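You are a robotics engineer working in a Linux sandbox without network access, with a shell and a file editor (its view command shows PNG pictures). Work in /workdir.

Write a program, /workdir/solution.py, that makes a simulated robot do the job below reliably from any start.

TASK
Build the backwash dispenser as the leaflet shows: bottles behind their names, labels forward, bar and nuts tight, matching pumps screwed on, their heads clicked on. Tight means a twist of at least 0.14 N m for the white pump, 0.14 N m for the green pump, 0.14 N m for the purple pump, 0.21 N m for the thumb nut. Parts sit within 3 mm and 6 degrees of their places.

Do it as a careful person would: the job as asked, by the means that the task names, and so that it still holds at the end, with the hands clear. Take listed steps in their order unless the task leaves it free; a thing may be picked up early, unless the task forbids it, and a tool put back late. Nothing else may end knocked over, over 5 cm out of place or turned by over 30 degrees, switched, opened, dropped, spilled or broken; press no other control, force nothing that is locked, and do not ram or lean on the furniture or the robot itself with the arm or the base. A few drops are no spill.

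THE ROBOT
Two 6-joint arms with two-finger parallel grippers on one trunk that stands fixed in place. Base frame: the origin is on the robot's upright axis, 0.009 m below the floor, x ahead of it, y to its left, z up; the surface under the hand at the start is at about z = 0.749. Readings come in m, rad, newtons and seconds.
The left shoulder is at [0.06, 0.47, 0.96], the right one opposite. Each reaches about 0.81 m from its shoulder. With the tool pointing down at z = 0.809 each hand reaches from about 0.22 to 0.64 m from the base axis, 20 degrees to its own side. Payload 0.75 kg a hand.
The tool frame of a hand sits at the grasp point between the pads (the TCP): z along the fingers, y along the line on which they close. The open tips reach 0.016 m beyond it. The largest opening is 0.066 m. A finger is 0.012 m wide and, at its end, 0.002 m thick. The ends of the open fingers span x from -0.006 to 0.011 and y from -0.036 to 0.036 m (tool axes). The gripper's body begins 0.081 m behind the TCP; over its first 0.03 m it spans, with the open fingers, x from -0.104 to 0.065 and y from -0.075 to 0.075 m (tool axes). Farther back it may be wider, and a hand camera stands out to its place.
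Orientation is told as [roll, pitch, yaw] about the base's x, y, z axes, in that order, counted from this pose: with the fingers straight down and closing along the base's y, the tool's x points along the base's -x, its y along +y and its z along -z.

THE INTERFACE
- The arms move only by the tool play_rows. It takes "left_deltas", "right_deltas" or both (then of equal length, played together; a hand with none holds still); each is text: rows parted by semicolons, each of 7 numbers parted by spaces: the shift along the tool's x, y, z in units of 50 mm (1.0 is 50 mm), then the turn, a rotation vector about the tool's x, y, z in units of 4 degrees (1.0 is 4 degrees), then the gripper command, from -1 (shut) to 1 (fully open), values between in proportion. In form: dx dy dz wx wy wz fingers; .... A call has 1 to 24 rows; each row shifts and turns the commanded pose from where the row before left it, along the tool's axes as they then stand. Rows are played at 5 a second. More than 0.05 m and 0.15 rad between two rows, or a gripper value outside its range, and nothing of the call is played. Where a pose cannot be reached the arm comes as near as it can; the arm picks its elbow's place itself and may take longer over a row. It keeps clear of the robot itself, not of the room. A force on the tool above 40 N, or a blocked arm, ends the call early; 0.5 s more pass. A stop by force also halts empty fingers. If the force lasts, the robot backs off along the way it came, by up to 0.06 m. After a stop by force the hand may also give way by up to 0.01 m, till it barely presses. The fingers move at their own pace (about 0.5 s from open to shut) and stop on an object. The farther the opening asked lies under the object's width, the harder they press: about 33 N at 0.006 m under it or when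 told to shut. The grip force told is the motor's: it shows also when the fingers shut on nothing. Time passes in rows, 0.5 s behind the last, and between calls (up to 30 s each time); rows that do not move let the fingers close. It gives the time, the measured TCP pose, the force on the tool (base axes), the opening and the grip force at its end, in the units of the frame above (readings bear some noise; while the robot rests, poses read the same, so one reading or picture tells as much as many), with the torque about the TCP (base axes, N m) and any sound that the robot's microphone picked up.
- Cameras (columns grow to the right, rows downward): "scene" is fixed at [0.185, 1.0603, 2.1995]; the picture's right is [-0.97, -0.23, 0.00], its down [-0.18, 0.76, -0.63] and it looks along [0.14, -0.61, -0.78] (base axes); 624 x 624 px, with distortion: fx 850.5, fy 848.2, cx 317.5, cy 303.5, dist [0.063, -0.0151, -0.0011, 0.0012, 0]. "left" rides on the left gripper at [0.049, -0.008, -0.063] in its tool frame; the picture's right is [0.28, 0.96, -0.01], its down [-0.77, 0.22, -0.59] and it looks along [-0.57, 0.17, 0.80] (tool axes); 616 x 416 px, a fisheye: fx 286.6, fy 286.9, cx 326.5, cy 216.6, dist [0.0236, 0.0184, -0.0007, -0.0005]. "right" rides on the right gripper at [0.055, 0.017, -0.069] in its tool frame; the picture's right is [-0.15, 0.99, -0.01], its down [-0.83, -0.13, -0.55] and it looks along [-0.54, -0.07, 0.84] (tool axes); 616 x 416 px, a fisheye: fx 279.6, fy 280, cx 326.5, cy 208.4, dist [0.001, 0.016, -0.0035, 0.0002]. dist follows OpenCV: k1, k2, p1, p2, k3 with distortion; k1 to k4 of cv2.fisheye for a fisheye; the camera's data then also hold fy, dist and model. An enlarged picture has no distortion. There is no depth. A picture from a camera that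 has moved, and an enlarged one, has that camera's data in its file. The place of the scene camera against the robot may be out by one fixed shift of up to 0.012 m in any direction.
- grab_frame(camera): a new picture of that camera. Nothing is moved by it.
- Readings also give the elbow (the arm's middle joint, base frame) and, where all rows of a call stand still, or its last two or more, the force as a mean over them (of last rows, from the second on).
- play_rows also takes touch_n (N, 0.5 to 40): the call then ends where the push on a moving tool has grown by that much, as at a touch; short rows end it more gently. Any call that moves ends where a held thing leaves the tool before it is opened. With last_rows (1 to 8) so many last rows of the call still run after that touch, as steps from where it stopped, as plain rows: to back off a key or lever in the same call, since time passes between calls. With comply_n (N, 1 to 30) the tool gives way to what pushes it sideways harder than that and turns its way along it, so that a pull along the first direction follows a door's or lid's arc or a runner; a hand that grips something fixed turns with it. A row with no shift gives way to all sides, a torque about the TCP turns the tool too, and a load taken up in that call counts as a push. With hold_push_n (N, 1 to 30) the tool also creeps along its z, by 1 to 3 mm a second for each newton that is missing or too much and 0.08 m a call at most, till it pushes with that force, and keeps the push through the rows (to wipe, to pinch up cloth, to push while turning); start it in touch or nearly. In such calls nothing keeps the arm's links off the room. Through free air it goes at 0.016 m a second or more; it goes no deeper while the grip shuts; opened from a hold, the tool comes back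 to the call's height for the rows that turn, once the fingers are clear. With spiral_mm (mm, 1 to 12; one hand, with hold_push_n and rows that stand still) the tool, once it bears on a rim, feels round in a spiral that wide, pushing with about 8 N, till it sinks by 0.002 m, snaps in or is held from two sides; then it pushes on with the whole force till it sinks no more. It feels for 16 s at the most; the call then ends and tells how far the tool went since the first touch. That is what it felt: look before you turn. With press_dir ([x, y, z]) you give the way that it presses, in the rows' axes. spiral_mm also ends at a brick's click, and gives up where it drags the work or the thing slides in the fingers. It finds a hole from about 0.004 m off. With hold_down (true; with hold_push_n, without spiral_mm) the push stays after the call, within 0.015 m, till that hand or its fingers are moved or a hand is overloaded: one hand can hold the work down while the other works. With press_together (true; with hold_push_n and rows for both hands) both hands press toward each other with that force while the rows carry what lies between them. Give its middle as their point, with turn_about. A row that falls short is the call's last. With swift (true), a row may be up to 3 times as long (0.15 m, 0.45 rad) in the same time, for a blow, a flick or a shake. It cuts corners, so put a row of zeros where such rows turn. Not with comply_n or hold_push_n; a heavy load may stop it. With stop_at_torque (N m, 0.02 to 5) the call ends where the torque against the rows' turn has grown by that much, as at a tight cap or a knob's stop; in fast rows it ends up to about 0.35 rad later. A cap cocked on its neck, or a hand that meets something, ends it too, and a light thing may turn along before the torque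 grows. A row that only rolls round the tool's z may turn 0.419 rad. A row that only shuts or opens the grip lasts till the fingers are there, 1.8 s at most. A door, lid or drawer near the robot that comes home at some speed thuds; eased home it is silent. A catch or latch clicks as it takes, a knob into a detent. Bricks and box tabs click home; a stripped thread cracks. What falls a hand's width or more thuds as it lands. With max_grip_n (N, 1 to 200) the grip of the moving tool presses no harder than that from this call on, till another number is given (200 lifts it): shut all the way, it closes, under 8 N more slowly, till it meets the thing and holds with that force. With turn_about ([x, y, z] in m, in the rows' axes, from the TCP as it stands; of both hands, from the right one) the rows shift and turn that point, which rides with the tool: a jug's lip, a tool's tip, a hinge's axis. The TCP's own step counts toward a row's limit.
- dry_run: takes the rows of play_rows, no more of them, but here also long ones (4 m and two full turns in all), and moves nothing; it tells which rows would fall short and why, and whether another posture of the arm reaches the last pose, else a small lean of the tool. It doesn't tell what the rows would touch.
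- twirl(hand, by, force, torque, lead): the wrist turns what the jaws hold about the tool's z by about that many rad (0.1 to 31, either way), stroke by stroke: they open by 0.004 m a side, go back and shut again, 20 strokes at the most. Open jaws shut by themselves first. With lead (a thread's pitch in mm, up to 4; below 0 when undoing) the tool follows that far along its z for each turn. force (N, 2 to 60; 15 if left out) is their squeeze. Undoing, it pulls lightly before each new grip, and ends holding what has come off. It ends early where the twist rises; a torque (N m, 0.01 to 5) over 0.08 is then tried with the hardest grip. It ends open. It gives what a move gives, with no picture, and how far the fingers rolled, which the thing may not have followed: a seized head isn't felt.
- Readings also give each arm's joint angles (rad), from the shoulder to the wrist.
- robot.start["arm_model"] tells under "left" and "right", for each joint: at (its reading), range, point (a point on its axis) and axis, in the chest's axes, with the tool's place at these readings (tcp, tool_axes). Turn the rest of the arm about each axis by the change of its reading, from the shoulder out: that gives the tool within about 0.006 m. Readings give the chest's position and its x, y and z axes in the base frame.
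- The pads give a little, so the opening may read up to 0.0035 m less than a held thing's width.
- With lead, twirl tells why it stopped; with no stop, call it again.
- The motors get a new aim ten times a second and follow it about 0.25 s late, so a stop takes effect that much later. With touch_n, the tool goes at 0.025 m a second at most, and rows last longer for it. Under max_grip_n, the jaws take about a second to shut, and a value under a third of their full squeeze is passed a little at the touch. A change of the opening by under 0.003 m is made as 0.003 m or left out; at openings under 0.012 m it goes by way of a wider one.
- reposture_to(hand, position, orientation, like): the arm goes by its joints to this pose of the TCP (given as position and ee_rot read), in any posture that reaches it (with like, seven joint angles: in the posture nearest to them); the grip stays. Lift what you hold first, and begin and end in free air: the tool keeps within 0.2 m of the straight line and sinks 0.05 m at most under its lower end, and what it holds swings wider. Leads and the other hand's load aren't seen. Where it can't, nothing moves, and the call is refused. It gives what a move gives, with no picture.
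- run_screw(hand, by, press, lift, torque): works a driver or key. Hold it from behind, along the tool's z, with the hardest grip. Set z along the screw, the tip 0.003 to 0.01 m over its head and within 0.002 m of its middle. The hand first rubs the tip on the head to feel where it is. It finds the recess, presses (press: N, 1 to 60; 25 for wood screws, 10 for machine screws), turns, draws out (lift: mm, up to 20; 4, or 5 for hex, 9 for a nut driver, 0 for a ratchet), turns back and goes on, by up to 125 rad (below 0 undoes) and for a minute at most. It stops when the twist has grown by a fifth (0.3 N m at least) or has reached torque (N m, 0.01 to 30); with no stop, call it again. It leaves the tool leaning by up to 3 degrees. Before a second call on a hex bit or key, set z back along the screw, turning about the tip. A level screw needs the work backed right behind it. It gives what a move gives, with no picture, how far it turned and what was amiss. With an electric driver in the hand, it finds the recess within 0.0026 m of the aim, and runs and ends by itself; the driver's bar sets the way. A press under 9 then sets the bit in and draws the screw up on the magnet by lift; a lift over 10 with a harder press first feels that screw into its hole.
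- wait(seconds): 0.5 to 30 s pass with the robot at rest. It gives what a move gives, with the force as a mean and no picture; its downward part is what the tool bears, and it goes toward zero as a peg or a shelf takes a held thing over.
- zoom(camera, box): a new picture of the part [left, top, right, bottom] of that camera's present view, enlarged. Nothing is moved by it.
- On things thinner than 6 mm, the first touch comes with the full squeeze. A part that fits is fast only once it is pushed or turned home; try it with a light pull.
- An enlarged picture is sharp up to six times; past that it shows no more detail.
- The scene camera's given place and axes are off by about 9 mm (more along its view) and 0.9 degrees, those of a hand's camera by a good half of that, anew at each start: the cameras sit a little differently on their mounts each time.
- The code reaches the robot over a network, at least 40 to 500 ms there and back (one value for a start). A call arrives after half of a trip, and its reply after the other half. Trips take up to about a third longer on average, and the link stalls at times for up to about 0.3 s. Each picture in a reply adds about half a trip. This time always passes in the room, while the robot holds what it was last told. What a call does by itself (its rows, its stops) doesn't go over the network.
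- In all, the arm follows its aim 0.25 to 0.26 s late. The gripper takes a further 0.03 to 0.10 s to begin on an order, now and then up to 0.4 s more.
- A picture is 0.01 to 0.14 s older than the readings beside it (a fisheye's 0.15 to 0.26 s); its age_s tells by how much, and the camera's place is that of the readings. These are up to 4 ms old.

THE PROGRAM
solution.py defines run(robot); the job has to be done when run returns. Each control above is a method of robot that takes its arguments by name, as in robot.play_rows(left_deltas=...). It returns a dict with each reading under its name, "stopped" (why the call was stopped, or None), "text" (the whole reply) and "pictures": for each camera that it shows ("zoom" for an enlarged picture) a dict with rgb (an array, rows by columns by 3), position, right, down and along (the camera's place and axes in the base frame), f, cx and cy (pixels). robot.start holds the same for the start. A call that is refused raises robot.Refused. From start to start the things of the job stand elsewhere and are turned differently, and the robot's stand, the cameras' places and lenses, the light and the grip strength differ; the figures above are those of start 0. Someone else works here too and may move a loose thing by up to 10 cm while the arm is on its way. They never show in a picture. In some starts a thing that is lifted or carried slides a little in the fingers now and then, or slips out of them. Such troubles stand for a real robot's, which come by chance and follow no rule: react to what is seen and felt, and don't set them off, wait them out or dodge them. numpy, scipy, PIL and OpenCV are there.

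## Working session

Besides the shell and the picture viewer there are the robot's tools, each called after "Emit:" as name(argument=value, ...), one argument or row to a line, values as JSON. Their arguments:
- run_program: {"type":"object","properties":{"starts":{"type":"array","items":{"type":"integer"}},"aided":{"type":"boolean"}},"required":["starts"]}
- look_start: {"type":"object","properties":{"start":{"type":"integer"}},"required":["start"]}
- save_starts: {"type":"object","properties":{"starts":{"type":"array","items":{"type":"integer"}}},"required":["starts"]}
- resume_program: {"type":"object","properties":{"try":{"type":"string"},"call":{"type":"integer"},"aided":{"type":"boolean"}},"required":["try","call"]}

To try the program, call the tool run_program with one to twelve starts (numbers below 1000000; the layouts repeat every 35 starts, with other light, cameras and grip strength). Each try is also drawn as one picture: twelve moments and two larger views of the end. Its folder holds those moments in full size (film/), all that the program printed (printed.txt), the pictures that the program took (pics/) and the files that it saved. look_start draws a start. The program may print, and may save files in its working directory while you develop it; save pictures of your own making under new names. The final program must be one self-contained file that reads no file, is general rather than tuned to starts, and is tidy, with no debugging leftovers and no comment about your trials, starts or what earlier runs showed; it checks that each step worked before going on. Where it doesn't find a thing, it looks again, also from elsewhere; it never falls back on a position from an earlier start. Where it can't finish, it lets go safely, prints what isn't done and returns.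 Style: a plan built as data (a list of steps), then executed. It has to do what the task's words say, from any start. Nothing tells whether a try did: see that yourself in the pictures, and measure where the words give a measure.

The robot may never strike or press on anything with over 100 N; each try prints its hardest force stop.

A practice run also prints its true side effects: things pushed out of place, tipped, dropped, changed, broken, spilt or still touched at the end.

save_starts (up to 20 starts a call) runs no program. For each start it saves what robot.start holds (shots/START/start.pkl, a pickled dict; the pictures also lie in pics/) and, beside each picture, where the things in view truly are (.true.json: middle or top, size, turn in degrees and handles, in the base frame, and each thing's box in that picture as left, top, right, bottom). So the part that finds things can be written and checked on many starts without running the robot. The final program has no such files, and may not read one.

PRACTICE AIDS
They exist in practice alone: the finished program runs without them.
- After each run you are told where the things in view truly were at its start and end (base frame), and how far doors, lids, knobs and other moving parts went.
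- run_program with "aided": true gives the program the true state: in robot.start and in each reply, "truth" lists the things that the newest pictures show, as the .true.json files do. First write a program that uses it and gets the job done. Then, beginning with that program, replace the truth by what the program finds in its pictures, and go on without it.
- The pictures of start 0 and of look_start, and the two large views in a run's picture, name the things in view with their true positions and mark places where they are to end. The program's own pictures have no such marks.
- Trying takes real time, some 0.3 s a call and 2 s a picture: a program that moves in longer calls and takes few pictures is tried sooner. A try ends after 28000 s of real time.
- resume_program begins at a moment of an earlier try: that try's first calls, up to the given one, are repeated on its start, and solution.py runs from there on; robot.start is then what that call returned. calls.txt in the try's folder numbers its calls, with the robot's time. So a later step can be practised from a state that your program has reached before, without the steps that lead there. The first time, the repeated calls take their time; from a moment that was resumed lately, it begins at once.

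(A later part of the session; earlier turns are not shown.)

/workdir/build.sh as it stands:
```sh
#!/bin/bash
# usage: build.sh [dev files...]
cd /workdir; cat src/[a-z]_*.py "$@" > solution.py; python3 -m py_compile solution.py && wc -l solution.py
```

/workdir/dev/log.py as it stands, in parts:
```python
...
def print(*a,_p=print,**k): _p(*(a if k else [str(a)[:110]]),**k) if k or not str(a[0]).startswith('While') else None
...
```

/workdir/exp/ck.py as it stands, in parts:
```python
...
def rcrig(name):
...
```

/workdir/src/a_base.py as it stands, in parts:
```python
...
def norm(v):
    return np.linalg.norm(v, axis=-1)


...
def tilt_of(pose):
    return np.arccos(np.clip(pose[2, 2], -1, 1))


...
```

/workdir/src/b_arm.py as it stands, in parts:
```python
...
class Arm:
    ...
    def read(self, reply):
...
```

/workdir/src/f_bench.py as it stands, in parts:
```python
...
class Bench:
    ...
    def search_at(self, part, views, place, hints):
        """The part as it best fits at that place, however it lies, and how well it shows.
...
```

```bash
cd /workdir && cat dev/log.py | cut -c1-220 | tail -90; ls cache/rc | tail -5; cat exp/ck.py | cut -c1-200
```

```text
def _(old,rig,bar,swing): log(' JOG',swing); return old(rig,bar,swing)
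@patch(None,'read_label')
def _(old,rig,b):
    n=len(rig.views); old(rig,b); log('  label',b,len(rig.views)-n,*['%.2f'%lettering(b,k,rig.views,rig.bench.but(b)) for k in range(4)])
@patch(None,'lettering')
def _(old,b,side,views,others):
    r=old(b,side,views,others)
    if b.mounted: log('  front',b,'%.2f'%r); cv2.imwrite('front%d.jpg'%G['n'],cv2.resize(views[0].rgb[...,::-1],(200,200)))
    return r
@patch(None,'tow')
def _(old,rig,pull): G['busy']='base'; log(' tow',pull.end,pull.start*1e3,pull.goal*1e3); return old(rig,pull)
@patch(None,'colours_of_names')
def _(old,base,side,view,things):
    views=[view]; r=old(base,side,view,things); log('  names',side,['%.2f'%np.median(greenness(p,view,things)) for p in name_plates(base,side)],r)
    im=views[-1].rgb[...,::-1].copy()
    for x in views[-1].project(name_plates(base,side).reshape(-1,3)): cv2.circle(im,tuple(x.astype(int)),1,(0,0,255),-1)
    cv2.imwrite('names%d.jpg'%side,im); return r
RAW=[]
@patch(Arm,'lead_after')
def _(old,self,asked,moved): RAW.append((G['n'],self.hand=='left',*self.q,*asked,*moved,*self.force)); return old(self,asked,moved)
@patch(Arm,'slide')
def _(old,self,shift,pace=.003,**k):
    P=self.pose; r=old(self,shift,pace,**k)
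    if pace>.005 and self.fingers<-.9 and not self.held: log('   pull',shift*1e3,gap(P,self.pose)[:3]*1e3,'F',self.force,'w%.1f'%(self.width*1e3))
    return r
@patch(None,'is_home')
def _(old,rig,arm,thing,*a):
    r=old(rig,arm,thing,*a); log('  home',thing,r,seat_offset(thing)*1e3); return r
@patch(None,'recover')
def _(old,rig):
    try: return old(rig)
    except Exception as e: log('EXC in recover',type(e).__name__,e); raise
def state(rig,k=0):
    B=rig.bench
    return dict(k=k,n=G['n'],arms=[(a.errors,a.told_mount,a.lead,a.fingers) for a in rig.arms],scene=rig.scene.errors,B=(B.height,B.size,B.edges),missing=[B.parts.index(t) for t in B.missing],
      fix={n:(t.pose,t.size,t.shape.__dict__) for n,t in B.fixtures.items()},parts=[{**t.__dict__,'shape':None,'host':t.host and B.parts.index(t.host)} for t in B.parts])
def checkpoint(rig,k): pickle.dump(state(rig,k),open('/workdir/cache/ck/%d_%.1f.pkl'%(start_no(),G['t']),'wb'))
@patch(Bench,'search_at')
def _(old,B,part,views,place,hints):
    dump(views,'at',part=B.parts.index(part),place=place); t0=time.process_time(); s,t=old(B,part,views,place,hints); t.colour=part.colour; G['im']+=1
    log('  search#%d'%G['im'],part,place*1e3,'v%d %.2f'%(len(views),s),ps(t.pose),tr(t),'%.0fs'%(time.process_time()-t0))
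    cv2.imwrite('f%03d.jpg'%G['im'],np.hstack([overlay(v,t,B.things) for v in views[-4:]])); return s,t
@patch(Bench,'confirm')
def _(old,B,views,*a):
    if B.is_known: dump(views,'sv')
    return old(B,views,*a)
@patch(None,'righting_leg')
def _(old,rig,thing): dump([],'rl',part=rig.bench.parts.index(thing)); return old(rig,thing)
def dump(views,tag,**extra):
        T={}
        for k,tr_ in TRAIL[-max(len(views),1):]:
            for x in tr_: T[x['name'],tuple(np.round(x['centre'],2))*('nut' in x['name'])]=x
        V=[dict(jpg=cv2.imencode('.jpg',v.rgb,[1,98])[1],**{k:x for k,x in v.__dict__.items() if k in('f','centre','pose','tool','opening','blinds')}) for v in views]
        pickle.dump({**state(G['rig']),'views':V,'truth':list(T.values()),**extra},open('/workdir/cache/rc/%s_%d_%s.pkl'%(os.getcwd().split('/')[-1].replace('start',''),G['n'],tag),'wb'))
@patch(Rig,'__init__')
def _(old,rig,robot):
    old(rig,robot); G['rig']=rig; D=G.get('ck')
    if D:
        B=rig.bench
        for a,x in zip(rig.arms,D['arms']): a.errors,a.told_mount,a.lead,a.fingers=x
        rig.scene.errors=D['scene']; B.height,B.size,B.edges=D['B']; B.missing=[]
        for n,(P,s,d) in D['fix'].items(): sh=Shape(); sh.__dict__.update(d); B.fixtures[n]=Thing(n,P,s,sh)
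        for t,d in zip(B.parts,D['parts']): t.__dict__.update({**d,'shape':t.shape,'host':None if d['host'] is None else B.parts[d['host']]})
def judge(robot):
    T=robot.grab_frame(camera='scene').get('truth')
    if not T: return
    T=G['truth']; b=[t for t in T if t['name']=='dispenser base'][0]; s=b['size'][0]/.31; B=frame(b['centre'][:2]+[b['foot_top_z'][0]],rot_z(np.radians(b['yaw'])))
    for t in sorted(T,key=lambda t:t['name'].split()[-1]):
        k=t['name'].split()[-1]; top={'bottle':130,'bar':109,'nut':122.7,'pump':151.2,'head':163.7}.get(k)
        if top: p=apply(inverse(B),t['centre'][:2]+[t['foot_top_z'][1]])*1e3/s; log('J',t['name'],p-[0,0,top],'%d'%wrap(t['yaw']-b['yaw'],360),t['tilt'])
_run=run
def run(robot):
    robot=Spy(robot); k0=0; G['t']=robot.start['t']
    if robot.start['t']>1:
        f=min(glob.glob('/workdir/cache/ck/%d_*.pkl'%start_no()),key=lambda f:abs(float(f.split('_')[-1][:-4])-robot.start['t']))
        G['ck']=pickle.load(open(f,'rb')); k0=G['ck']['k']; G['n']=G['ck']['n']; log('resume',f)
        robot.start={**robot.start,**robot.wait(seconds=.5)}
        robot.start['pictures']={c:robot.grab_frame(camera=c)['pictures'][c] for c in HANDS+('scene',)}
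    def wrapped(k,st):
        def f(rig,*a):
            if k<k0 or k>=G.get('stop',99): return
            if k and not any(x.held for x in rig.arms) and not rig.bench.missing: checkpoint(rig,k)
            log('STEP',k,st.text,'cpu%.0f'%time.process_time())
            try: return st.action(rig,*a)
            except Exception as e: log('EXC',type(e).__name__,e); raise
        return st._replace(action=f)
    PLAN[:]=[wrapped(k,st) for k,st in enumerate(PLAN)]
    try: _run(robot)
    except Exception: log(traceback.format_exc()); print(traceback.format_exc()[-300:])
    judge(robot); np.save('raw.npy',np.array(RAW)); pickle.dump(TRAIL,open('trail.pkl','wb'))
067_171_1178_sv.pkl
067_172_703_sv.pkl
067_176_689_sv.pkl
067_176_742_sv.pkl
067_176_750_at.pkl
exec(open('/workdir/exp/sv.py').read())
np.set_printoptions(precision=1,suppress=True,linewidth=200)
class FR: pass
def ckrig(name):
    r=FR(); r.start=pickle.load(open(([f for f in ['/workdir/shots/%s/start.pkl'%name.split('_')[0]] if glob.glob(f)]+['/workdir/shots/0/start.pkl'])[0],'rb')); rig=Rig(r); D=pickle.load(open('/workdi
    for a,x in zip(rig.arms,D['arms']): a.errors,a.told_mount,a.lead,a.fingers=x
    rig.scene.errors=D['scene']; B.height,B.size,B.edges=D['B']; B.missing=[]
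    for n,(P,s,d) in D['fix'].items(): sh=Shape(); sh.__dict__.update(d); B.fixtures[n]=Thing(n,P,s,sh)
    for t,d in zip(B.parts,D['parts']): t.__dict__.update({**d,'shape':t.shape,'host':None if d['host'] is None else B.parts[d['host']]})
    return rig
def topview(rig,extra=(),k=500):
    B=rig.bench; X,Y=np.meshgrid(np.arange(.85,0,-1/k),np.arange(.65,-.65,-1/k),indexing='ij'); P=np.stack([X,Y,X*0+B.height+.008],-1); im=np.full(X.shape+(3,),255,np.uint8)
    im[B.in_from_edge(P)<0]=200
    for a in rig.arms: im[np.abs(a.distance(P)-.55)<.6/k]=(255,150,0)
    for t in B.things+list(extra): im[np.minimum(t.distance(P),t.distance(P+UP*.008))<.001]={'bottle':(0,150,0),'bar':(0,0,0),'nut':(0,0,255),'head':(255,0,255),'base':(150,80,80)}.get(t.kind,(90,150,
    return im
def loadcase(f):
    D=pickle.load(open(f,'rb')); rig=ckrig(D['ck']); c,k=D['lost'].split(); p=rig.bench.one(k,c); rig.bench.missing=[p]; p.mounted=False
    return rig,p,[mkview(v) for v in D['views']],D['truth']
CASES=sorted(glob.glob('/workdir/cache/case_*.pkl'))
MID={'bottle':[0,0,.059],'pump':[0,0,-.0254],'head':[0,-.0112,.0105],'nut':[0,0,.007]}
def allcases():
    for f in CASES: yield f[-12:-4],lambda f=f:loadcase(f)
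    for n in range(35,41):
        for k in (0,1,5,6):
            def g(n=n,k=k):
                rig=ckrig('%d_9999.0'%n); B=rig.bench; D=pickle.load(open('/workdir/cache/drop%d.pkl'%n,'rb')); M=B.all('head')+B.all('nut')+B.all('pump')[:2]+B.all('bottle')[:2]
                for m,P in zip(M,pickle.load(open('/workdir/cache/dropposes%d.pkl'%n,'rb'))):
                    if P is None: B.missing.append(m)
                    else: m.pose=P
                B.lose(M[k]); return rig,M[k],[mkview(v) for v in D['views']],[t for t in D['truth'] if t['name'].endswith(M[k].kind) and M[k].colour in t['name']][0]
            yield 'drop%d_%d'%(n,k),g
def rcrig(name):
    f=name if '/' in name else sorted(glob.glob('/workdir/cache/rc/%s*.pkl'%name))[0]; D=pickle.load(open(f,'rb'))
    r=FR(); r.start=pickle.load(open('/workdir/shots/0/start.pkl','rb')); rig=Rig(r); B=rig.bench
    for a,x in zip(rig.arms,D['arms']): a.errors,a.told_mount,a.lead,a.fingers=x
    rig.scene.errors=D['scene']; B.height,B.size,B.edges=D['B']; B.missing=[B.parts[k] for k in D['missing']]
    for n,(P,s,d) in D['fix'].items(): sh=Shape(); sh.__dict__.update(d); B.fixtures[n]=Thing(n,P,s,sh)
    for t,d in zip(B.parts,D['parts']): t.__dict__.update({**d,'shape':t.shape,'host':None if d['host'] is None else B.parts[d['host']]})
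    return rig,[mkview(v) for v in D['views']],D
```

```bash
cd /workdir && ls cache/rc/*_at.pkl | wc -l; nproc; cat > exp/atall.py <<'E'
exec(open('/workdir/exp/ck.py').read())
import multiprocessing as mp, sys
def one(f):
    try:
        rig,views,D=rcrig(f); B=rig.bench; part=B.parts[D['part']]
        s,t=B.search_at(part,views,D['place'],[])
        T=[x for x in D['truth'] if x['name'].endswith(part.kind) and (part.colour or '') in x['name']]
        if not T: return '%s %s %.2f no truth'%(f[18:-7],part,s)
        x=min(T,key=lambda x:norm(np.array(x['centre'])-t.middle))
        return '%s %s %.2f d%d (place %d) tilt %d/%d'%(f[18:-7],part,s,1e3*norm(np.array(x['centre'])-t.middle),1e3*norm(np.array(x['centre'])-D['place']),np.degrees(tilt_of(t.pose)),x['tilt'])
    except Exception as e: return '%s ERR %r'%(f[18:-7],e)
with mp.Pool(4) as p:
    for r in p.imap(one,sorted(glob.glob('/workdir/cache/rc/*_at.pkl'))[-45:]): print(r,flush=True)
E
OMP_NUM_THREADS=1 timeout 550 python3 exp/atall.py
```

```text
654
2
056_100_176 white head -0.07 d289 (place 257) tilt 133/0
056_100_186 white head 0.14 d638 (place 633) tilt 79/0
056_100_230 white head 0.74 d10 (place 10) tilt 0/0
056_100_241 white head 0.20 d689 (place 639) tilt 13/0
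056_100_250 white head 0.15 d667 (place 605) tilt 167/0
056_100_264 white head 0.16 d314 (place 290) tilt 109/0
056_100_279 white head 0.24 d347 (place 258) tilt 81/0
056_100_323 white head 0.69 d10 (place 11) tilt 1/0
056_100_336 white head 0.17 d293 (place 257) tilt 98/0
056_100_337 white head 0.02 d325 (place 343) tilt 86/0
056_100_346 white head 0.06 d669 (place 601) tilt 86/0
056_100_389 white head 0.74 d10 (place 10) tilt 0/0
056_100_390 white head -0.03 d332 (place 343) tilt 107/0
056_100_403 white head 0.00 d266 (place 257) tilt 89/0
056_100_412 white head 0.23 d667 (place 620) tilt 167/0
056_100_426 white head 0.10 d321 (place 291) tilt 58/0
056_122_169 nut 0.66 d9 (place 9) tilt 0/0
056_126_153 purple head 0.63 d9 (place 9) tilt 2/0
057_131_661 nut 0.69 d4 (place 4) tilt 0/0
057_134_1450 purple head 0.68 d9 (place 9) tilt 1/0
057_141_329 white bottle 0.68 d11 (place 11) tilt 90/90
057_141_466 white bottle 0.59 d9 (place 9) tilt 86/86
057_141_475 purple head 0.67 d9 (place 9) tilt 3/2
058_145_1629 purple head 0.62 d13 (place 12) tilt 1/0
058_145_164 nut 0.61 d6 (place 5) tilt 0/0
058_145_165 nut 0.49 d313 (place 325) tilt 83/0
058_145_166 nut 0.45 d383 (place 384) tilt 83/0
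058_145_167 nut 0.48 d314 (place 332) tilt 93/0
058_147_637 nut 0.74 d1 (place 1) tilt 0/0
058_148_715 bar 0.69 d9 (place 9) tilt 0/0
058_150_121 nut 0.59 d1 (place 1) tilt 0/0
058_150_138 nut 0.41 d121 (place 117) tilt 22/0
058_150_155 nut 0.37 d169 (place 169) tilt 102/0
058_150_175 nut 0.03 d256 (place 267) tilt 69/0
058_150_176 nut 0.58 d144 (place 160) tilt 78/0
058_150_177 nut 0.60 d108 (place 121) tilt 78/0
058_150_222 nut 0.24 d251 (place 289) tilt 89/0
058_150_234 nut 0.65 d1 (place 1) tilt 0/0
058_151_1416 purple head 0.66 d12 (place 12) tilt 0/0
058_152_568 nut 0.67 d9 (place 9) tilt 0/0
058_152_759 nut 0.63 d8 (place 8) tilt 0/180
061_157_581 purple bottle 0.64 d10 (place 10) tilt 0/0
061_162_623 bar 0.72 d3 (place 3) tilt 1/0
065_162_751 nut 0.65 d1 (place 1) tilt 0/0
067_176_750 nut 0.60 d2 (place 2) tilt 0/0
```

```bash
cd /workdir && cat dev/rebuild.py | cut -c1-240; cat dev/rebuild.cfg; head -c 600 runs/065_start162/log.txt; echo; cat runs/060_start162/printed.txt; sed -n 585,592p runs/060_start162/calls.txt | cut -c1-150
```

```text
# state of another try of the same start, moved to where things truly are
CFG=eval(open('/workdir/dev/rebuild.cfg').read())
_glob=glob.glob
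def fake_glob(p):
    if '/cache/ck/' not in p: return _glob(p)
    c=CFG[start_no()]; l=[l for l in open('/workdir/runs/%s_start%d/log.txt'%(c['run'],start_no())) if 'STEP %d '%c['step'] in l][0]; t=float(l.split()[0].split('/')[1])
    return [min([f for f in _glob(p) if pickle.load(open(f,'rb'))['k']==c['step']],key=lambda f:abs(float(f.split('_')[-1][:-4])-t))]
glob.glob=fake_glob
@patch(Rig,'__init__')
def _(old,rig,robot):
    old(rig,robot); c=CFG[start_no()]; B=rig.bench; G['stop']=c['stop']; robot.grab_frame(camera='scene')
    for a in rig.arms: a.lead=np.zeros(6); a.fingers=2*a.width/FULL_OPENING-1
    for a in rig.arms:
        if norm(gap(a.pose,a.rest)[:3])>.03: a.swing([a.solve(a.drawn_in(shifted(a.pose,UP*max(1.0-a.pose[2,3],0))))]); a.swing([a.solve(a.rest)])
    robot.grab_frame(camera='scene'); T=G['truth']
    def tt(p): return [t for t in T if (p.colour or '') in t['name'] and t['name'].endswith(p.kind)]
    off=np.mean([p.place[:2]-tt(p)[0]['centre'][:2] for p in B.all('pump') if tt(p)],0)
    def put(p,t): B.move(p,frame([*(t['centre'][:2]+off),p.place[2]],rot_z(np.radians(t['yaw'])))@frame([0,.0112*p.size*(p.kind=='head'),0]))
    put(B.base,tt(B.base)[0]); nuts=[t for t in T if 'nut' in t['name'] and t['centre'][2]<.8]
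    for p in B.parts[1:]:
        if p.mounted or p.kind=='pump': continue
        if p.kind=='nut' and nuts: t=min(nuts,key=lambda t:norm(p.place-t['centre'])); nuts.remove(t); put(p,t)
        elif tt(p): put(p,tt(p)[0])
    B.lose(B.base); c.get('hook',lambda rig:0)(rig); recover(rig)
{162:dict(run='061',step=8,stop=9,hook=lambda rig:[(rig.bench.move(n,shifted(n.pose,[.004,.008,.03])),rig.bench.lose(n)) for n in rig.bench.all('nut') if n.place[1]<-.35]),154:dict(run='061',step=7,stop=8),158:dict(run='061',step=7,stop=8),157:dict(run='061',step=9,stop=10)}
702/896 resume /workdir/cache/ck/162_1073.0.pkl
714/914  look_for
742/958   fit#1 base 0.70  [-0.3 -1.1  1.   0.   0.   6.2] [378. -70. 735.] y-35.6 t0.0 T[379 -71 801] y-36 t0
742/958   fit#2 nut 0.10 NO [-1.   3.4  0.3  0.   0.  -0. ] [ 241.3 -390.4  765.9] y-114.0 t0.0 T[ 239 -404  744] y-114 t0
742/958   fit#3 nut 0.67  [-0.1 -2.  -0.8  0.   0.  -0. ] [ 260.2 -240.8  735.2] y-95.0 t0.0 T[ 261 -241  744] y-95 t0
742/958   fit#4 white pump 0.66  [ 0.5 -0.3 -0.6  0.   0.  -0. ] [ 505.  -496.3  841.2] y0.0 t0.0 T[ 505 -498  816] y163 t0
742/958   fit#5 green pump 0.61  [-0.   0.  -0.1  0.   0.
While trying to screw thumb nut 1 tight: the nut slipped out of the fingers.
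While trying to screw thumb nut 1 tight: the fingers can't get at the nut.
While trying to screw thumb nut 1 tight: the fingers can't get at the nut.
While trying to screw thumb nut 1 tight: the fingers can't get at the nut.
While trying to screw thumb nut 1 tight: the fingers can't get at the nut.
While trying to screw thumb nut 1 tight: the fingers can't get at the nut.
While trying to screw thumb nut 1 tight: the fingers can't get at the nut.
While trying to screw thumb nut 1 tight: the fingers can't get at the nut.
Stopped: too many tries went wrong. Not done: screw thumb nut 1 tight; screw thumb nut 2 tight; screw the white pump tight; screw the green pump tight; screw the purple pump tight; click the white head on; click the green head on; click the purple head on
585 889.5 s play_rows
586 890.7 s play_rows
587 892.1 s play_rows
588 892.3 s zoom
589 894.6 s play_rows
590 896.2 s wait
591 897.6 s play_rows
592 899.1 s play_rows
```

```bash
cd /workdir && ./build.sh dev/log.py dev/rebuild.py
```

```text
2984 solution.py
```

Emit:
resume_program(
  try="060_start162",
  call=590,
  aided=true,
)

```text
start 162: the program ran to its end; ended at 1184 s after 166 calls; force stops 0; side effects: none; picture: runs/068_start162/film.png
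truly, at the start (base frame, m): dispenser base middle [0.486, -0.151, 0.801], turned -93.0 degrees; white shampoo bottle middle [0.568, 0.198, 0.799], turned -111.0 degrees; green conditioner bottle middle [0.555, 0.112, 0.799], turned -84.0 degrees; purple toner bottle middle [0.503, 0.285, 0.799], turned 179.0 degrees; locking bar middle [0.356, 0.096, 0.751], turned 82.0 degrees; white pump middle [0.505, -0.498, 0.816], turned 163.0 degrees; white pump head middle [0.403, -0.505, 0.748], turned 85.0 degrees; green pump middle [0.549, -0.449, 0.816], turned -167.0 degrees; green pump head middle [0.309, -0.405, 0.748], turned -61.0 degrees; purple pump middle [0.592, -0.4, 0.816], turned -145.0 degrees; purple pump head middle [0.345, -0.539, 0.748], turned -138.0 degrees; thumb nut middle [0.261, -0.241, 0.744], turned -95.0 degrees; thumb nut middle [0.243, -0.396, 0.744], turned -99.0 degrees; bar rest middle [0.355, 0.095, 0.742], turned -106.0 degrees; pump stand middle [0.549, -0.449, 0.789], turned -132.0 degrees
truly, at the end (base frame, m): dispenser base middle [0.379, -0.072, 0.801], turned -36.0 degrees; white shampoo bottle middle [0.314, -0.026, 0.812], turned -36.0 degrees; green conditioner bottle middle [0.379, -0.072, 0.812], turned -36.0 degrees; purple toner bottle middle [0.444, -0.119, 0.812], turned -36.0 degrees; locking bar middle [0.378, -0.071, 0.849], turned -36.0 degrees; white pump middle [0.505, -0.498, 0.816], turned 163.0 degrees; white pump head middle [0.403, -0.505, 0.748], turned 85.0 degrees; green pump middle [0.549, -0.449, 0.816], turned -167.0 degrees; green pump head middle [0.309, -0.405, 0.748], turned -61.0 degrees; purple pump middle [0.592, -0.4, 0.816], turned -145.0 degrees; purple pump head middle [0.345, -0.539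, 0.748], turned -138.0 degrees; thumb nut middle [0.261, -0.241, 0.744], turned -95.0 degrees; thumb nut middle [0.497, -0.158, 0.859], turned -132.0 degrees
```

```bash
cd /workdir && ./build.sh && python3 exp/undef.py | grep UNDEF; awk 'length>120' solution.py | wc -l; rm -rf cache/src_069; cp -r src cache/src_069
```

```text
2762 solution.py
0
```

Emit:
run_program(
  starts=[178,179,180,181,182,183,184,185,186,187,188,189],
)

```text
start 178: the program ran to its end; ended at 2871 s after 1806 calls; force stops 0; side effects: none; picture: runs/069_start178/film.png
truly, at the start (base frame, m): dispenser base middle [0.492, 0.024, 0.808], turned 6.0 degrees; white shampoo bottle middle [0.642, 0.239, 0.806], turned -98.0 degrees; green conditioner bottle middle [0.664, 0.37, 0.806], turned 119.0 degrees; purple toner bottle middle [0.549, 0.152, 0.806], turned 18.0 degrees; locking bar middle [0.384, 0.246, 0.764], turned 97.0 degrees; white pump middle [0.633, -0.259, 0.822], turned 146.0 degrees; white pump head middle [0.467, -0.205, 0.758], turned -73.0 degrees; green pump middle [0.564, -0.359, 0.822], turned -103.0 degrees; green pump head middle [0.497, -0.418, 0.758], turned -112.0 degrees; purple pump middle [0.599, -0.309, 0.822], turned 91.0 degrees; purple pump head middle [0.336, -0.148, 0.758], turned -62.0 degrees; thumb nut middle [0.332, -0.235, 0.755], turned -53.0 degrees; thumb nut middle [0.341, -0.327, 0.755], turned -143.0 degrees; bar rest middle [0.387, 0.246, 0.754], turned -89.0 degrees; pump stand middle [0.599, -0.309, 0.797], turned -125.0 degrees
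truly, at the end (base frame, m): dispenser base middle [0.34, -0.039, 0.808], turned 94.0 degrees; white shampoo bottle middle [0.345, -0.112, 0.818], turned 94.0 degrees; green conditioner bottle middle [0.34, -0.039, 0.818], turned 94.0 degrees; purple toner bottle middle [0.334, 0.034, 0.818], turned 95.0 degrees; locking bar middle [0.341, -0.04, 0.853], turned 94.0 degrees; white pump middle [0.345, -0.112, 0.839], turned 61.0 degrees; white pump head middle [0.356, -0.111, 0.9], turned 94.0 degrees; green pump middle [0.34, -0.039, 0.839], turned 129.0 degrees; green pump head middle [0.351, -0.038, 0.9], turned 93.0 degrees; purple pump middle [0.334, 0.034, 0.839], turned 12.0 degrees; purple pump head middle [0.345, 0.035, 0.899], turned 95.0 degrees; thumb nut middle [0.329, 0.097, 0.862], turned 26.0 degrees; thumb nut middle [0.35, -0.175, 0.862], turned 33.0 degrees
While trying to stand the green bottle behind its name: the green bottle slipped out of the fingers.
While trying to stand the green bottle behind its name: no grip got at the green bottle where it was.

start 179: the program ran to its end; ended at 1931 s after 1342 calls; force stops 0; side effects: none; picture: runs/069_start179/film.png
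truly, at the start (base frame, m): dispenser base middle [0.481, 0.128, 0.79], turned -74.0 degrees; white shampoo bottle middle [0.491, 0.441, 0.788], turned 144.0 degrees; green conditioner bottle middle [0.406, 0.513, 0.788], turned -59.0 degrees; purple toner bottle middle [0.39, 0.389, 0.788], turned -121.0 degrees; locking bar middle [0.287, 0.307, 0.746], turned 87.0 degrees; white pump middle [0.559, -0.177, 0.804], turned -80.0 degrees; white pump head middle [0.484, -0.228, 0.741], turned -96.0 degrees; green pump middle [0.574, -0.296, 0.804], turned -81.0 degrees; green pump head middle [0.434, -0.149, 0.741], turned -59.0 degrees; purple pump middle [0.567, -0.236, 0.804], turned -95.0 degrees; purple pump head middle [0.361, -0.301, 0.741], turned 60.0 degrees; thumb nut middle [0.369, -0.033, 0.738], turned -50.0 degrees; thumb nut middle [0.315, -0.131, 0.738], turned -71.0 degrees; pump stand middle [0.567, -0.236, 0.78], turned -83.0 degrees; bar rest middle [0.289, 0.306, 0.737], turned -98.0 degrees
truly, at the end (base frame, m): dispenser base middle [0.324, -0.022, 0.79], turned -121.0 degrees; white shampoo bottle middle [0.361, 0.04, 0.8], turned -120.0 degrees; green conditioner bottle middle [0.324, -0.021, 0.8], turned -121.0 degrees; purple toner bottle middle [0.287, -0.083, 0.8], turned -121.0 degrees; locking bar middle [0.324, -0.023, 0.834], turned -121.0 degrees; white pump middle [0.361, 0.04, 0.821], turned 173.0 degrees; white pump head middle [0.352, 0.045, 0.879], turned -120.0 degrees; green pump middle [0.324, -0.021, 0.821], turned 179.0 degrees; green pump head middle [0.315, -0.016, 0.879], turned -119.0 degrees; purple pump middle [0.287, -0.083, 0.82], turned 162.0 degrees; purple pump head middle [0.278, -0.078, 0.88],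 turned -121.0 degrees; thumb nut middle [0.392, 0.093, 0.843], turned 150.0 degrees; thumb nut middle [0.256, -0.136, 0.843], turned 4.0 degrees

start 180: the program ran to its end; ended at 2456 s after 1415 calls; force stops 0; side effects: none; picture: runs/069_start180/film.png
truly, at the start (base frame, m): dispenser base middle [0.479, -0.022, 0.807], turned 0.0 degrees; white shampoo bottle middle [0.566, 0.235, 0.805], turned 144.0 degrees; green conditioner bottle middle [0.506, 0.072, 0.805], turned -123.0 degrees; purple toner bottle middle [0.532, 0.345, 0.805], turned -106.0 degrees; locking bar middle [0.435, 0.317, 0.762], turned 87.0 degrees; white pump middle [0.616, -0.332, 0.822], turned 60.0 degrees; white pump head middle [0.395, -0.419, 0.757], turned -60.0 degrees; green pump middle [0.607, -0.393, 0.822], turned -116.0 degrees; green pump head middle [0.403, -0.32, 0.757], turned 48.0 degrees; purple pump middle [0.598, -0.455, 0.822], turned 120.0 degrees; purple pump head middle [0.495, -0.215, 0.757], turned -127.0 degrees; thumb nut middle [0.356, -0.125, 0.753], turned -9.0 degrees; thumb nut middle [0.383, -0.219, 0.753], turned 153.0 degrees; bar rest middle [0.44, 0.32, 0.753], turned -93.0 degrees; pump stand middle [0.607, -0.393, 0.796], turned -99.0 degrees
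truly, at the end (base frame, m): dispenser base middle [0.351, -0.031, 0.807], turned 92.0 degrees; white shampoo bottle middle [0.353, -0.106, 0.817], turned 92.0 degrees; green conditioner bottle middle [0.35, -0.031, 0.817], turned 91.0 degrees; purple toner bottle middle [0.348, 0.044, 0.817], turned 92.0 degrees; locking bar middle [0.35, -0.032, 0.852], turned 92.0 degrees; white pump middle [0.353, -0.106, 0.839], turned 150.0 degrees; white pump head middle [0.364, -0.105, 0.9], turned 91.0 degrees; green pump middle [0.35, -0.031, 0.839], turned -22.0 degrees; green pump head middle [0.361, -0.031, 0.899], turned 91.0 degrees; purple pump middle [0.348, 0.044, 0.839], turned -131.0 degrees; purple pump head middle [0.359, 0.044, 0.9], turned 92.0 degrees; thumb nut middle [0.355, -0.169, 0.862], turned 81.0 degrees; thumb nut middle [0.347, 0.106, 0.862], turned 67.0 degrees

start 181: the program ran to its end; ended at 1966 s after 1352 calls; force stops 0; side effects: none; picture: runs/069_start181/film.png
truly, at the start (base frame, m): dispenser base middle [0.421, 0.0, 0.791], turned -38.0 degrees; white shampoo bottle middle [0.56, 0.285, 0.789], turned -22.0 degrees; green conditioner bottle middle [0.565, 0.392, 0.789], turned -101.0 degrees; purple toner bottle middle [0.487, 0.183, 0.789], turned -178.0 degrees; locking bar middle [0.325, 0.376, 0.746], turned -96.0 degrees; white pump middle [0.542, -0.26, 0.805], turned 93.0 degrees; white pump head middle [0.246, -0.364, 0.742], turned -112.0 degrees; green pump middle [0.513, -0.378, 0.805], turned 100.0 degrees; green pump head middle [0.372, -0.231, 0.742], turned 127.0 degrees; purple pump middle [0.527, -0.319, 0.805], turned -147.0 degrees; purple pump head middle [0.292, -0.328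, 0.742], turned -73.0 degrees; thumb nut middle [0.266, -0.18, 0.738], turned 133.0 degrees; thumb nut middle [0.259, -0.267, 0.738], turned -106.0 degrees; pump stand middle [0.527, -0.319, 0.78], turned -104.0 degrees; leaflet middle [0.733, 0.035, 0.868], turned -85.0 degrees; bar rest middle [0.321, 0.372, 0.737], turned -90.0 degrees
truly, at the end (base frame, m): dispenser base middle [0.385, -0.033, 0.791], turned -59.0 degrees; white shampoo bottle middle [0.347, 0.029, 0.801], turned -59.0 degrees; green conditioner bottle middle [0.385, -0.033, 0.801], turned -59.0 degrees; purple toner bottle middle [0.423, -0.096, 0.801], turned -59.0 degrees; locking bar middle [0.385, -0.035, 0.835], turned 121.0 degrees; white pump middle [0.347, 0.029, 0.822], turned 144.0 degrees; white pump head middle [0.338, 0.023, 0.882], turned -59.0 degrees; green pump middle [0.385, -0.033, 0.822], turned 151.0 degrees; green pump head middle [0.376, -0.038, 0.882], turned -58.0 degrees; purple pump middle [0.423, -0.096, 0.822], turned -161.0 degrees; purple pump head middle [0.414, -0.101, 0.882], turned -59.0 degrees; thumb nut middle [0.456, -0.149, 0.845], turned -141.0 degrees; thumb nut middle [0.315, 0.082, 0.845], turned -23.0 degrees
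While trying to click the green head on: the green head is not where it was.

start 182: the program ran to its end; ended at 1962 s after 1349 calls; force stops 0; side effects: none; picture: runs/069_start182/film.png
truly, at the start (base frame, m): dispenser base middle [0.42, 0.029, 0.798], turned -90.0 degrees; white shampoo bottle middle [0.528, 0.204, 0.796], turned 97.0 degrees; green conditioner bottle middle [0.386, 0.329, 0.796], turned -81.0 degrees; purple toner bottle middle [0.461, 0.355, 0.796], turned -110.0 degrees; locking bar middle [0.253, 0.357, 0.752], turned -58.0 degrees; white pump middle [0.452, -0.387, 0.813], turned -32.0 degrees; white pump head middle [0.259, -0.364, 0.747], turned -110.0 degrees; green pump middle [0.463, -0.324, 0.813], turned 37.0 degrees; green pump head middle [0.358, -0.178, 0.747], turned 103.0 degrees; purple pump middle [0.473, -0.262, 0.813], turned -100.0 degrees; purple pump head middle [0.245, -0.303, 0.747], turned -72.0 degrees; thumb nut middle [0.283, -0.135, 0.743], turned -134.0 degrees; thumb nut middle [0.327, -0.268, 0.743], turned 124.0 degrees; pump stand middle [0.463, -0.324, 0.787], turned -100.0 degrees; leaflet middle [0.693, -0.095, 0.872], turned -97.0 degrees; bar rest middle [0.255, 0.356, 0.742], turned -71.0 degrees
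truly, at the end (base frame, m): dispenser base middle [0.348, -0.008, 0.798], turned -57.0 degrees; white shampoo bottle middle [0.306, 0.056, 0.809], turned -57.0 degrees; green conditioner bottle middle [0.347, -0.007, 0.809], turned -57.0 degrees; purple toner bottle middle [0.389, -0.071, 0.809], turned -57.0 degrees; locking bar middle [0.346, -0.008, 0.844], turned -57.0 degrees; white pump middle [0.306, 0.056, 0.83], turned -166.0 degrees; white pump head middle [0.297, 0.05, 0.893], turned -56.0 degrees; green pump middle [0.347, -0.007, 0.83], turned -36.0 degrees; green pump head middle [0.338, -0.013, 0.893], turned -56.0 degrees; purple pump middle [0.389, -0.071, 0.83], turned 169.0 degrees; purple pump head middle [0.38, -0.077, 0.893], turned -57.0 degrees; thumb nut middle [0.425, -0.126, 0.855], turned -161.0 degrees; thumb nut middle [0.27, 0.11, 0.855], turned 52.0 degrees

start 183: the program ran to its end; ended at 1100 s after 600 calls; force stops 0; side effects: none; picture: runs/069_start183/film.png
truly, at the start (base frame, m): dispenser base middle [0.574, -0.104, 0.814], turned 80.0 degrees; white shampoo bottle middle [0.639, 0.249, 0.812], turned -42.0 degrees; green conditioner bottle middle [0.486, 0.232, 0.812], turned 148.0 degrees; purple toner bottle middle [0.54, 0.136, 0.812], turned -111.0 degrees; locking bar middle [0.4, 0.135, 0.763], turned 99.0 degrees; white pump middle [0.62, -0.465, 0.83], turned 10.0 degrees; white pump head middle [0.422, -0.391, 0.76], turned -121.0 degrees; green pump middle [0.634, -0.333, 0.83], turned 143.0 degrees; green pump head middle [0.539, -0.346, 0.76], turned 113.0 degrees; purple pump middle [0.627, -0.399, 0.83], turned -150.0 degrees; purple pump head middle [0.426, -0.464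, 0.76], turned 105.0 degrees; thumb nut middle [0.457, -0.312, 0.756], turned -101.0 degrees; thumb nut middle [0.374, -0.224, 0.756], turned -86.0 degrees; bar rest middle [0.404, 0.132, 0.754], turned -67.0 degrees; pump stand middle [0.627, -0.399, 0.802], turned -96.0 degrees
truly, at the end (base frame, m): dispenser base middle [0.465, -0.366, 0.814], turned 71.0 degrees; white shampoo bottle middle [0.687, 0.299, 0.777], turned -43.0 degrees; green conditioner bottle middle [0.486, 0.232, 0.812], turned 148.0 degrees; purple toner bottle middle [0.54, 0.136, 0.812], turned -111.0 degrees; locking bar middle [0.4, 0.135, 0.763], turned 99.0 degrees; white pump middle [0.62, -0.465, 0.83], turned 10.0 degrees; white pump head middle [0.357, -0.116, 0.76], turned -134.0 degrees; green pump middle [0.634, -0.333, 0.83], turned 143.0 degrees; green pump head middle [0.366, -0.038, 0.76], turned 166.0 degrees; purple pump middle [0.627, -0.399, 0.83], turned -150.0 degrees; purple pump head middle [0.4, -0.165, 0.76], turned 134.0 degrees; thumb nut middle [0.416, -0.099, 0.756], turned -70.0 degrees; thumb nut middle [0.374, -0.224, 0.756], turned -86.0 degrees
While trying to stand the white bottle behind its name: the white bottle slipped out of the fingers.
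Stopped: the white bottle is nowhere to be seen. Not done: stand the white bottle behind its name; stand the green bottle behind its name; stand the purple bottle behind its name; lay the locking bar on; screw thumb nut 1 tight; screw thumb nut 2 tight; screw the white pump tight; screw the green pump tight; screw the purple pump tight; click the white head on; click the green head on; click the purple head on

start 184: the program ran to its end; ended at 2177 s after 1444 calls; force stops 0; side effects: none; picture: runs/069_start184/film.png
truly, at the start (base frame, m): dispenser base middle [0.486, -0.01, 0.793], turned 22.0 degrees; white shampoo bottle middle [0.561, 0.362, 0.791], turned -104.0 degrees; green conditioner bottle middle [0.702, 0.449, 0.791], turned -96.0 degrees; purple toner bottle middle [0.535, 0.259, 0.791], turned -38.0 degrees; locking bar middle [0.44, 0.372, 0.748], turned 82.0 degrees; white pump middle [0.594, -0.327, 0.808], turned -90.0 degrees; white pump head middle [0.455, -0.288, 0.743], turned 93.0 degrees; green pump middle [0.603, -0.266, 0.808], turned 133.0 degrees; green pump head middle [0.409, -0.146, 0.743], turned 70.0 degrees; purple pump middle [0.612, -0.204, 0.808], turned -114.0 degrees; purple pump head middle [0.473, -0.158, 0.743], turned -90.0 degrees; thumb nut middle [0.43, -0.333, 0.739], turned -60.0 degrees; thumb nut middle [0.377, -0.209, 0.739], turned 62.0 degrees; pump stand middle [0.603, -0.266, 0.782], turned -98.0 degrees
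truly, at the end (base frame, m): dispenser base middle [0.351, -0.044, 0.793], turned 93.0 degrees; white shampoo bottle middle [0.355, -0.119, 0.803], turned 93.0 degrees; green conditioner bottle middle [0.351, -0.044, 0.803], turned 93.0 degrees; purple toner bottle middle [0.348, 0.03, 0.803], turned 93.0 degrees; locking bar middle [0.352, -0.045, 0.838], turned 93.0 degrees; white pump middle [0.355, -0.119, 0.825], turned 12.0 degrees; white pump head middle [0.366, -0.118, 0.886], turned 92.0 degrees; green pump middle [0.351, -0.044, 0.825], turned -147.0 degrees; green pump head middle [0.362, -0.043, 0.886], turned 92.0 degrees; purple pump middle [0.348, 0.03, 0.825], turned -12.0 degrees; purple pump head middle [0.359, 0.031, 0.886], turned 93.0 degrees; thumb nut middle [0.357, -0.182, 0.848], turned -152.0 degrees; thumb nut middle [0.345, 0.094, 0.848], turned 59.0 degrees

start 185: the program ran to its end; ended at 1926 s after 1385 calls; force stops 0; side effects: none; picture: runs/069_start185/film.png
truly, at the start (base frame, m): dispenser base middle [0.47, -0.015, 0.793], turned -81.0 degrees; white shampoo bottle middle [0.333, 0.335, 0.792], turned -100.0 degrees; green conditioner bottle middle [0.472, 0.227, 0.792], turned -74.0 degrees; purple toner bottle middle [0.564, 0.414, 0.792], turned -113.0 degrees; locking bar middle [0.288, 0.147, 0.749], turned 95.0 degrees; white pump middle [0.522, -0.352, 0.808], turned 58.0 degrees; white pump head middle [0.257, -0.255, 0.744], turned -53.0 degrees; green pump middle [0.561, -0.4, 0.808], turned -20.0 degrees; green pump head middle [0.234, -0.314, 0.744], turned -103.0 degrees; purple pump middle [0.484, -0.305, 0.808], turned 14.0 degrees; purple pump head middle [0.371,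 -0.447, 0.744], turned -58.0 degrees; thumb nut middle [0.304, -0.088, 0.741], turned -107.0 degrees; thumb nut middle [0.352, -0.239, 0.741], turned -113.0 degrees; bar rest middle [0.29, 0.149, 0.74], turned -102.0 degrees; pump stand middle [0.522, -0.352, 0.783], turned -51.0 degrees
truly, at the end (base frame, m): dispenser base middle [0.364, -0.027, 0.793], turned -110.0 degrees; white shampoo bottle middle [0.388, 0.041, 0.804], turned -110.0 degrees; green conditioner bottle middle [0.364, -0.028, 0.804], turned -109.0 degrees; purple toner bottle middle [0.34, -0.096, 0.804], turned -110.0 degrees; locking bar middle [0.363, -0.028, 0.838], turned 70.0 degrees; white pump middle [0.388, 0.041, 0.825], turned 33.0 degrees; white pump head middle [0.378, 0.045, 0.884], turned -109.0 degrees; green pump middle [0.364, -0.028, 0.825], turned -86.0 degrees; green pump head middle [0.354, -0.024, 0.884], turned -109.0 degrees; purple pump middle [0.34, -0.096, 0.825], turned -83.0 degrees; purple pump head middle [0.33, -0.093, 0.884], turned -110.0 degrees; thumb nut middle [0.41, 0.1, 0.848], turned -38.0 degrees; thumb nut middle [0.318, -0.155, 0.848], turned 116.0 degrees

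start 186: the program ran to its end; ended at 2488 s after 1631 calls; force stops 0; side effects: none; picture: runs/069_start186/film.png
truly, at the start (base frame, m): dispenser base middle [0.563, -0.096, 0.794], turned 91.0 degrees; white shampoo bottle middle [0.546, 0.25, 0.793], turned -75.0 degrees; green conditioner bottle middle [0.6, 0.176, 0.793], turned -103.0 degrees; purple toner bottle middle [0.645, 0.351, 0.793], turned -50.0 degrees; locking bar middle [0.396, 0.291, 0.752], turned 74.0 degrees; white pump middle [0.582, -0.4, 0.808], turned -168.0 degrees; white pump head middle [0.465, -0.359, 0.747], turned 67.0 degrees; green pump middle [0.556, -0.349, 0.808], turned -163.0 degrees; green pump head middle [0.404, -0.217, 0.747], turned -153.0 degrees; purple pump middle [0.607, -0.452, 0.808], turned -56.0 degrees; purple pump head middle [0.374, -0.368, 0.747], turned -97.0 degrees; thumb nut middle [0.34, -0.222, 0.744], turned -81.0 degrees; thumb nut middle [0.44, -0.291, 0.744], turned 130.0 degrees; pump stand middle [0.582, -0.4, 0.784], turned -64.0 degrees; bar rest middle [0.391, 0.29, 0.743], turned -80.0 degrees
truly, at the end (base frame, m): dispenser base middle [0.339, -0.044, 0.794], turned 95.0 degrees; white shampoo bottle middle [0.346, -0.113, 0.804], turned 95.0 degrees; green conditioner bottle middle [0.339, -0.044, 0.804], turned 95.0 degrees; purple toner bottle middle [0.332, 0.025, 0.804], turned 96.0 degrees; locking bar middle [0.338, -0.045, 0.836], turned 95.0 degrees; white pump middle [0.346, -0.113, 0.823], turned -67.0 degrees; white pump head middle [0.356, -0.112, 0.88], turned 94.0 degrees; green pump middle [0.339, -0.044, 0.823], turned -69.0 degrees; green pump head middle [0.349, -0.043, 0.88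], turned 95.0 degrees; purple pump middle [0.332, 0.025, 0.823], turned 65.0 degrees; purple pump head middle [0.342, 0.027, 0.88], turned 97.0 degrees; thumb nut middle [0.351, -0.172, 0.845], turned -141.0 degrees; thumb nut middle [0.327, 0.083, 0.845], turned -131.0 degrees
While trying to screw thumb nut 1 tight: the fingers missed the nut.
While trying to screw thumb nut 2 tight: the nut isn't screwed down.

start 187: the program ran to its end; ended at 2110 s after 1413 calls; force stops 0; side effects: none; picture: runs/069_start187/film.png
truly, at the start (base frame, m): dispenser base middle [0.499, 0.04, 0.805], turned 65.0 degrees; white shampoo bottle middle [0.514, 0.355, 0.803], turned -82.0 degrees; green conditioner bottle middle [0.65, 0.353, 0.803], turned 165.0 degrees; purple toner bottle middle [0.55, 0.268, 0.803], turned -142.0 degrees; locking bar middle [0.429, 0.357, 0.762], turned -108.0 degrees; white pump middle [0.51, -0.286, 0.819], turned -40.0 degrees; white pump head middle [0.419, -0.161, 0.758], turned -58.0 degrees; green pump middle [0.516, -0.343, 0.819], turned 53.0 degrees; green pump head middle [0.47, -0.415, 0.758], turned -93.0 degrees; purple pump middle [0.503, -0.228, 0.819], turned 16.0 degrees; purple pump head middle [0.309, -0.256, 0.758], turned -107.0 degrees; thumb nut middle [0.358, -0.053, 0.754], turned -97.0 degrees; thumb nut middle [0.328, -0.174, 0.754], turned -51.0 degrees; bar rest middle [0.423, 0.355, 0.754], turned -102.0 degrees; pump stand middle [0.51, -0.286, 0.795], turned -83.0 degrees; leaflet middle [0.733, -0.009, 0.885], turned -103.0 degrees
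truly, at the end (base frame, m): dispenser base middle [0.315, -0.046, 0.805], turned 77.0 degrees; white shampoo bottle middle [0.299, -0.113, 0.814], turned 77.0 degrees; green conditioner bottle middle [0.316, -0.045, 0.814], turned 77.0 degrees; purple toner bottle middle [0.331, 0.023, 0.814], turned 77.0 degrees; locking bar middle [0.314, -0.046, 0.847], turned 76.0 degrees; white pump middle [0.299, -0.113, 0.834], turned 27.0 degrees; white pump head middle [0.309, -0.116, 0.892], turned 76.0 degrees; green pump middle [0.316, -0.045, 0.834], turned 39.0 degrees; green pump head middle [0.325, -0.048, 0.892], turned 75.0 degrees; purple pump middle [0.331, 0.023, 0.834], turned 8.0 degrees; purple pump head middle [0.341, 0.021, 0.892], turned 78.0 degrees; thumb nut middle [0.345, 0.08, 0.857], turned -2.0 degrees; thumb nut middle [0.285, -0.171, 0.857], turned -118.0 degrees

start 188: the program ran to its end; ended at 2297 s after 1691 calls; force stops 0; side effects: none; picture: runs/069_start188/film.png
truly, at the start (base frame, m): dispenser base middle [0.599, -0.063, 0.804], turned -54.0 degrees; white shampoo bottle middle [0.675, 0.171, 0.803], turned -118.0 degrees; green conditioner bottle middle [0.686, 0.255, 0.803], turned -133.0 degrees; purple toner bottle middle [0.615, 0.307, 0.803], turned -146.0 degrees; locking bar middle [0.528, 0.295, 0.762], turned -60.0 degrees; white pump middle [0.628, -0.33, 0.818], turned -129.0 degrees; white pump head middle [0.497, -0.312, 0.757], turned -128.0 degrees; green pump middle [0.615, -0.274, 0.818], turned 105.0 degrees; green pump head middle [0.444, -0.293, 0.757], turned 129.0 degrees; purple pump middle [0.641, -0.386, 0.818], turned -29.0 degrees; purple pump head middle [0.343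, -0.403, 0.757], turned -8.0 degrees; thumb nut middle [0.339, -0.201, 0.754], turned -94.0 degrees; thumb nut middle [0.367, -0.32, 0.754], turned -101.0 degrees; pump stand middle [0.628, -0.33, 0.794], turned -77.0 degrees; bar rest middle [0.526, 0.297, 0.754], turned -93.0 degrees
truly, at the end (base frame, m): dispenser base middle [0.358, -0.023, 0.804], turned -91.0 degrees; white shampoo bottle middle [0.359, 0.048, 0.814], turned -91.0 degrees; green conditioner bottle middle [0.358, -0.023, 0.814], turned -91.0 degrees; purple toner bottle middle [0.358, -0.092, 0.814], turned -91.0 degrees; locking bar middle [0.357, -0.023, 0.846], turned -91.0 degrees; white pump middle [0.359, 0.048, 0.834], turned -95.0 degrees; white pump head middle [0.349, 0.048, 0.891], turned -90.0 degrees; green pump middle [0.358, -0.023, 0.834], turned 135.0 degrees; green pump head middle [0.348, -0.023, 0.891], turned -91.0 degrees; purple pump middle [0.358, -0.092, 0.834], turned 3.0 degrees; purple pump head middle [0.347, -0.092, 0.89], turned -91.0 degrees; thumb nut middle [0.356, -0.151, 0.856], turned -95.0 degrees; thumb nut middle [0.361, 0.106, 0.856], turned 137.0 degrees
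While trying to stand the white bottle behind its name: the white bottle won't go in.

start 189: the program ran to its end; ended at 2116 s after 1527 calls; force stops 0; side effects: none; picture: runs/069_start189/film.png
truly, at the start (base frame, m): dispenser base middle [0.459, 0.113, 0.801], turned 178.0 degrees; white shampoo bottle middle [0.431, 0.386, 0.8], turned -101.0 degrees; green conditioner bottle middle [0.451, 0.468, 0.8], turned -46.0 degrees; purple toner bottle middle [0.545, 0.229, 0.8], turned -84.0 degrees; locking bar middle [0.305, 0.401, 0.757], turned 99.0 degrees; white pump middle [0.563, -0.214, 0.816], turned 2.0 degrees; white pump head middle [0.454, -0.037, 0.753], turned -95.0 degrees; green pump middle [0.53, -0.165, 0.816], turned 96.0 degrees; green pump head middle [0.358, -0.184, 0.753], turned -64.0 degrees; purple pump middle [0.496, -0.116, 0.816], turned -173.0 degrees; purple pump head middle [0.411, -0.284, 0.753], turned -19.0 degrees; thumb nut middle [0.321, -0.16, 0.75], turned -59.0 degrees; thumb nut middle [0.411, -0.141, 0.75], turned 115.0 degrees; pump stand middle [0.53, -0.165, 0.791], turned -56.0 degrees; bar rest middle [0.308, 0.402, 0.748], turned -97.0 degrees
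truly, at the end (base frame, m): dispenser base middle [0.296, -0.043, 0.801], turned -85.0 degrees; white shampoo bottle middle [0.29, 0.029, 0.811], turned -85.0 degrees; green conditioner bottle middle [0.296, -0.043, 0.811], turned -85.0 degrees; purple toner bottle middle [0.302, -0.115, 0.811], turned -85.0 degrees; locking bar middle [0.296, -0.044, 0.845], turned -85.0 degrees; white pump middle [0.29, 0.029, 0.832], turned 87.0 degrees; white pump head middle [0.28, 0.027, 0.891], turned -84.0 degrees; green pump middle [0.296, -0.043, 0.832], turned -174.0 degrees; green pump head middle [0.285, -0.044, 0.891], turned -85.0 degrees; purple pump middle [0.302, -0.115, 0.832], turned -107.0 degrees; purple pump head middle [0.292, -0.116, 0.891], turned -84.0 degrees; thumb nut middle [0.308, -0.176, 0.855], turned -177.0 degrees; thumb nut middle [0.285, 0.089, 0.855], turned -158.0 degrees
While trying to screw thumb nut 1 tight: the nut is not where it was.
```

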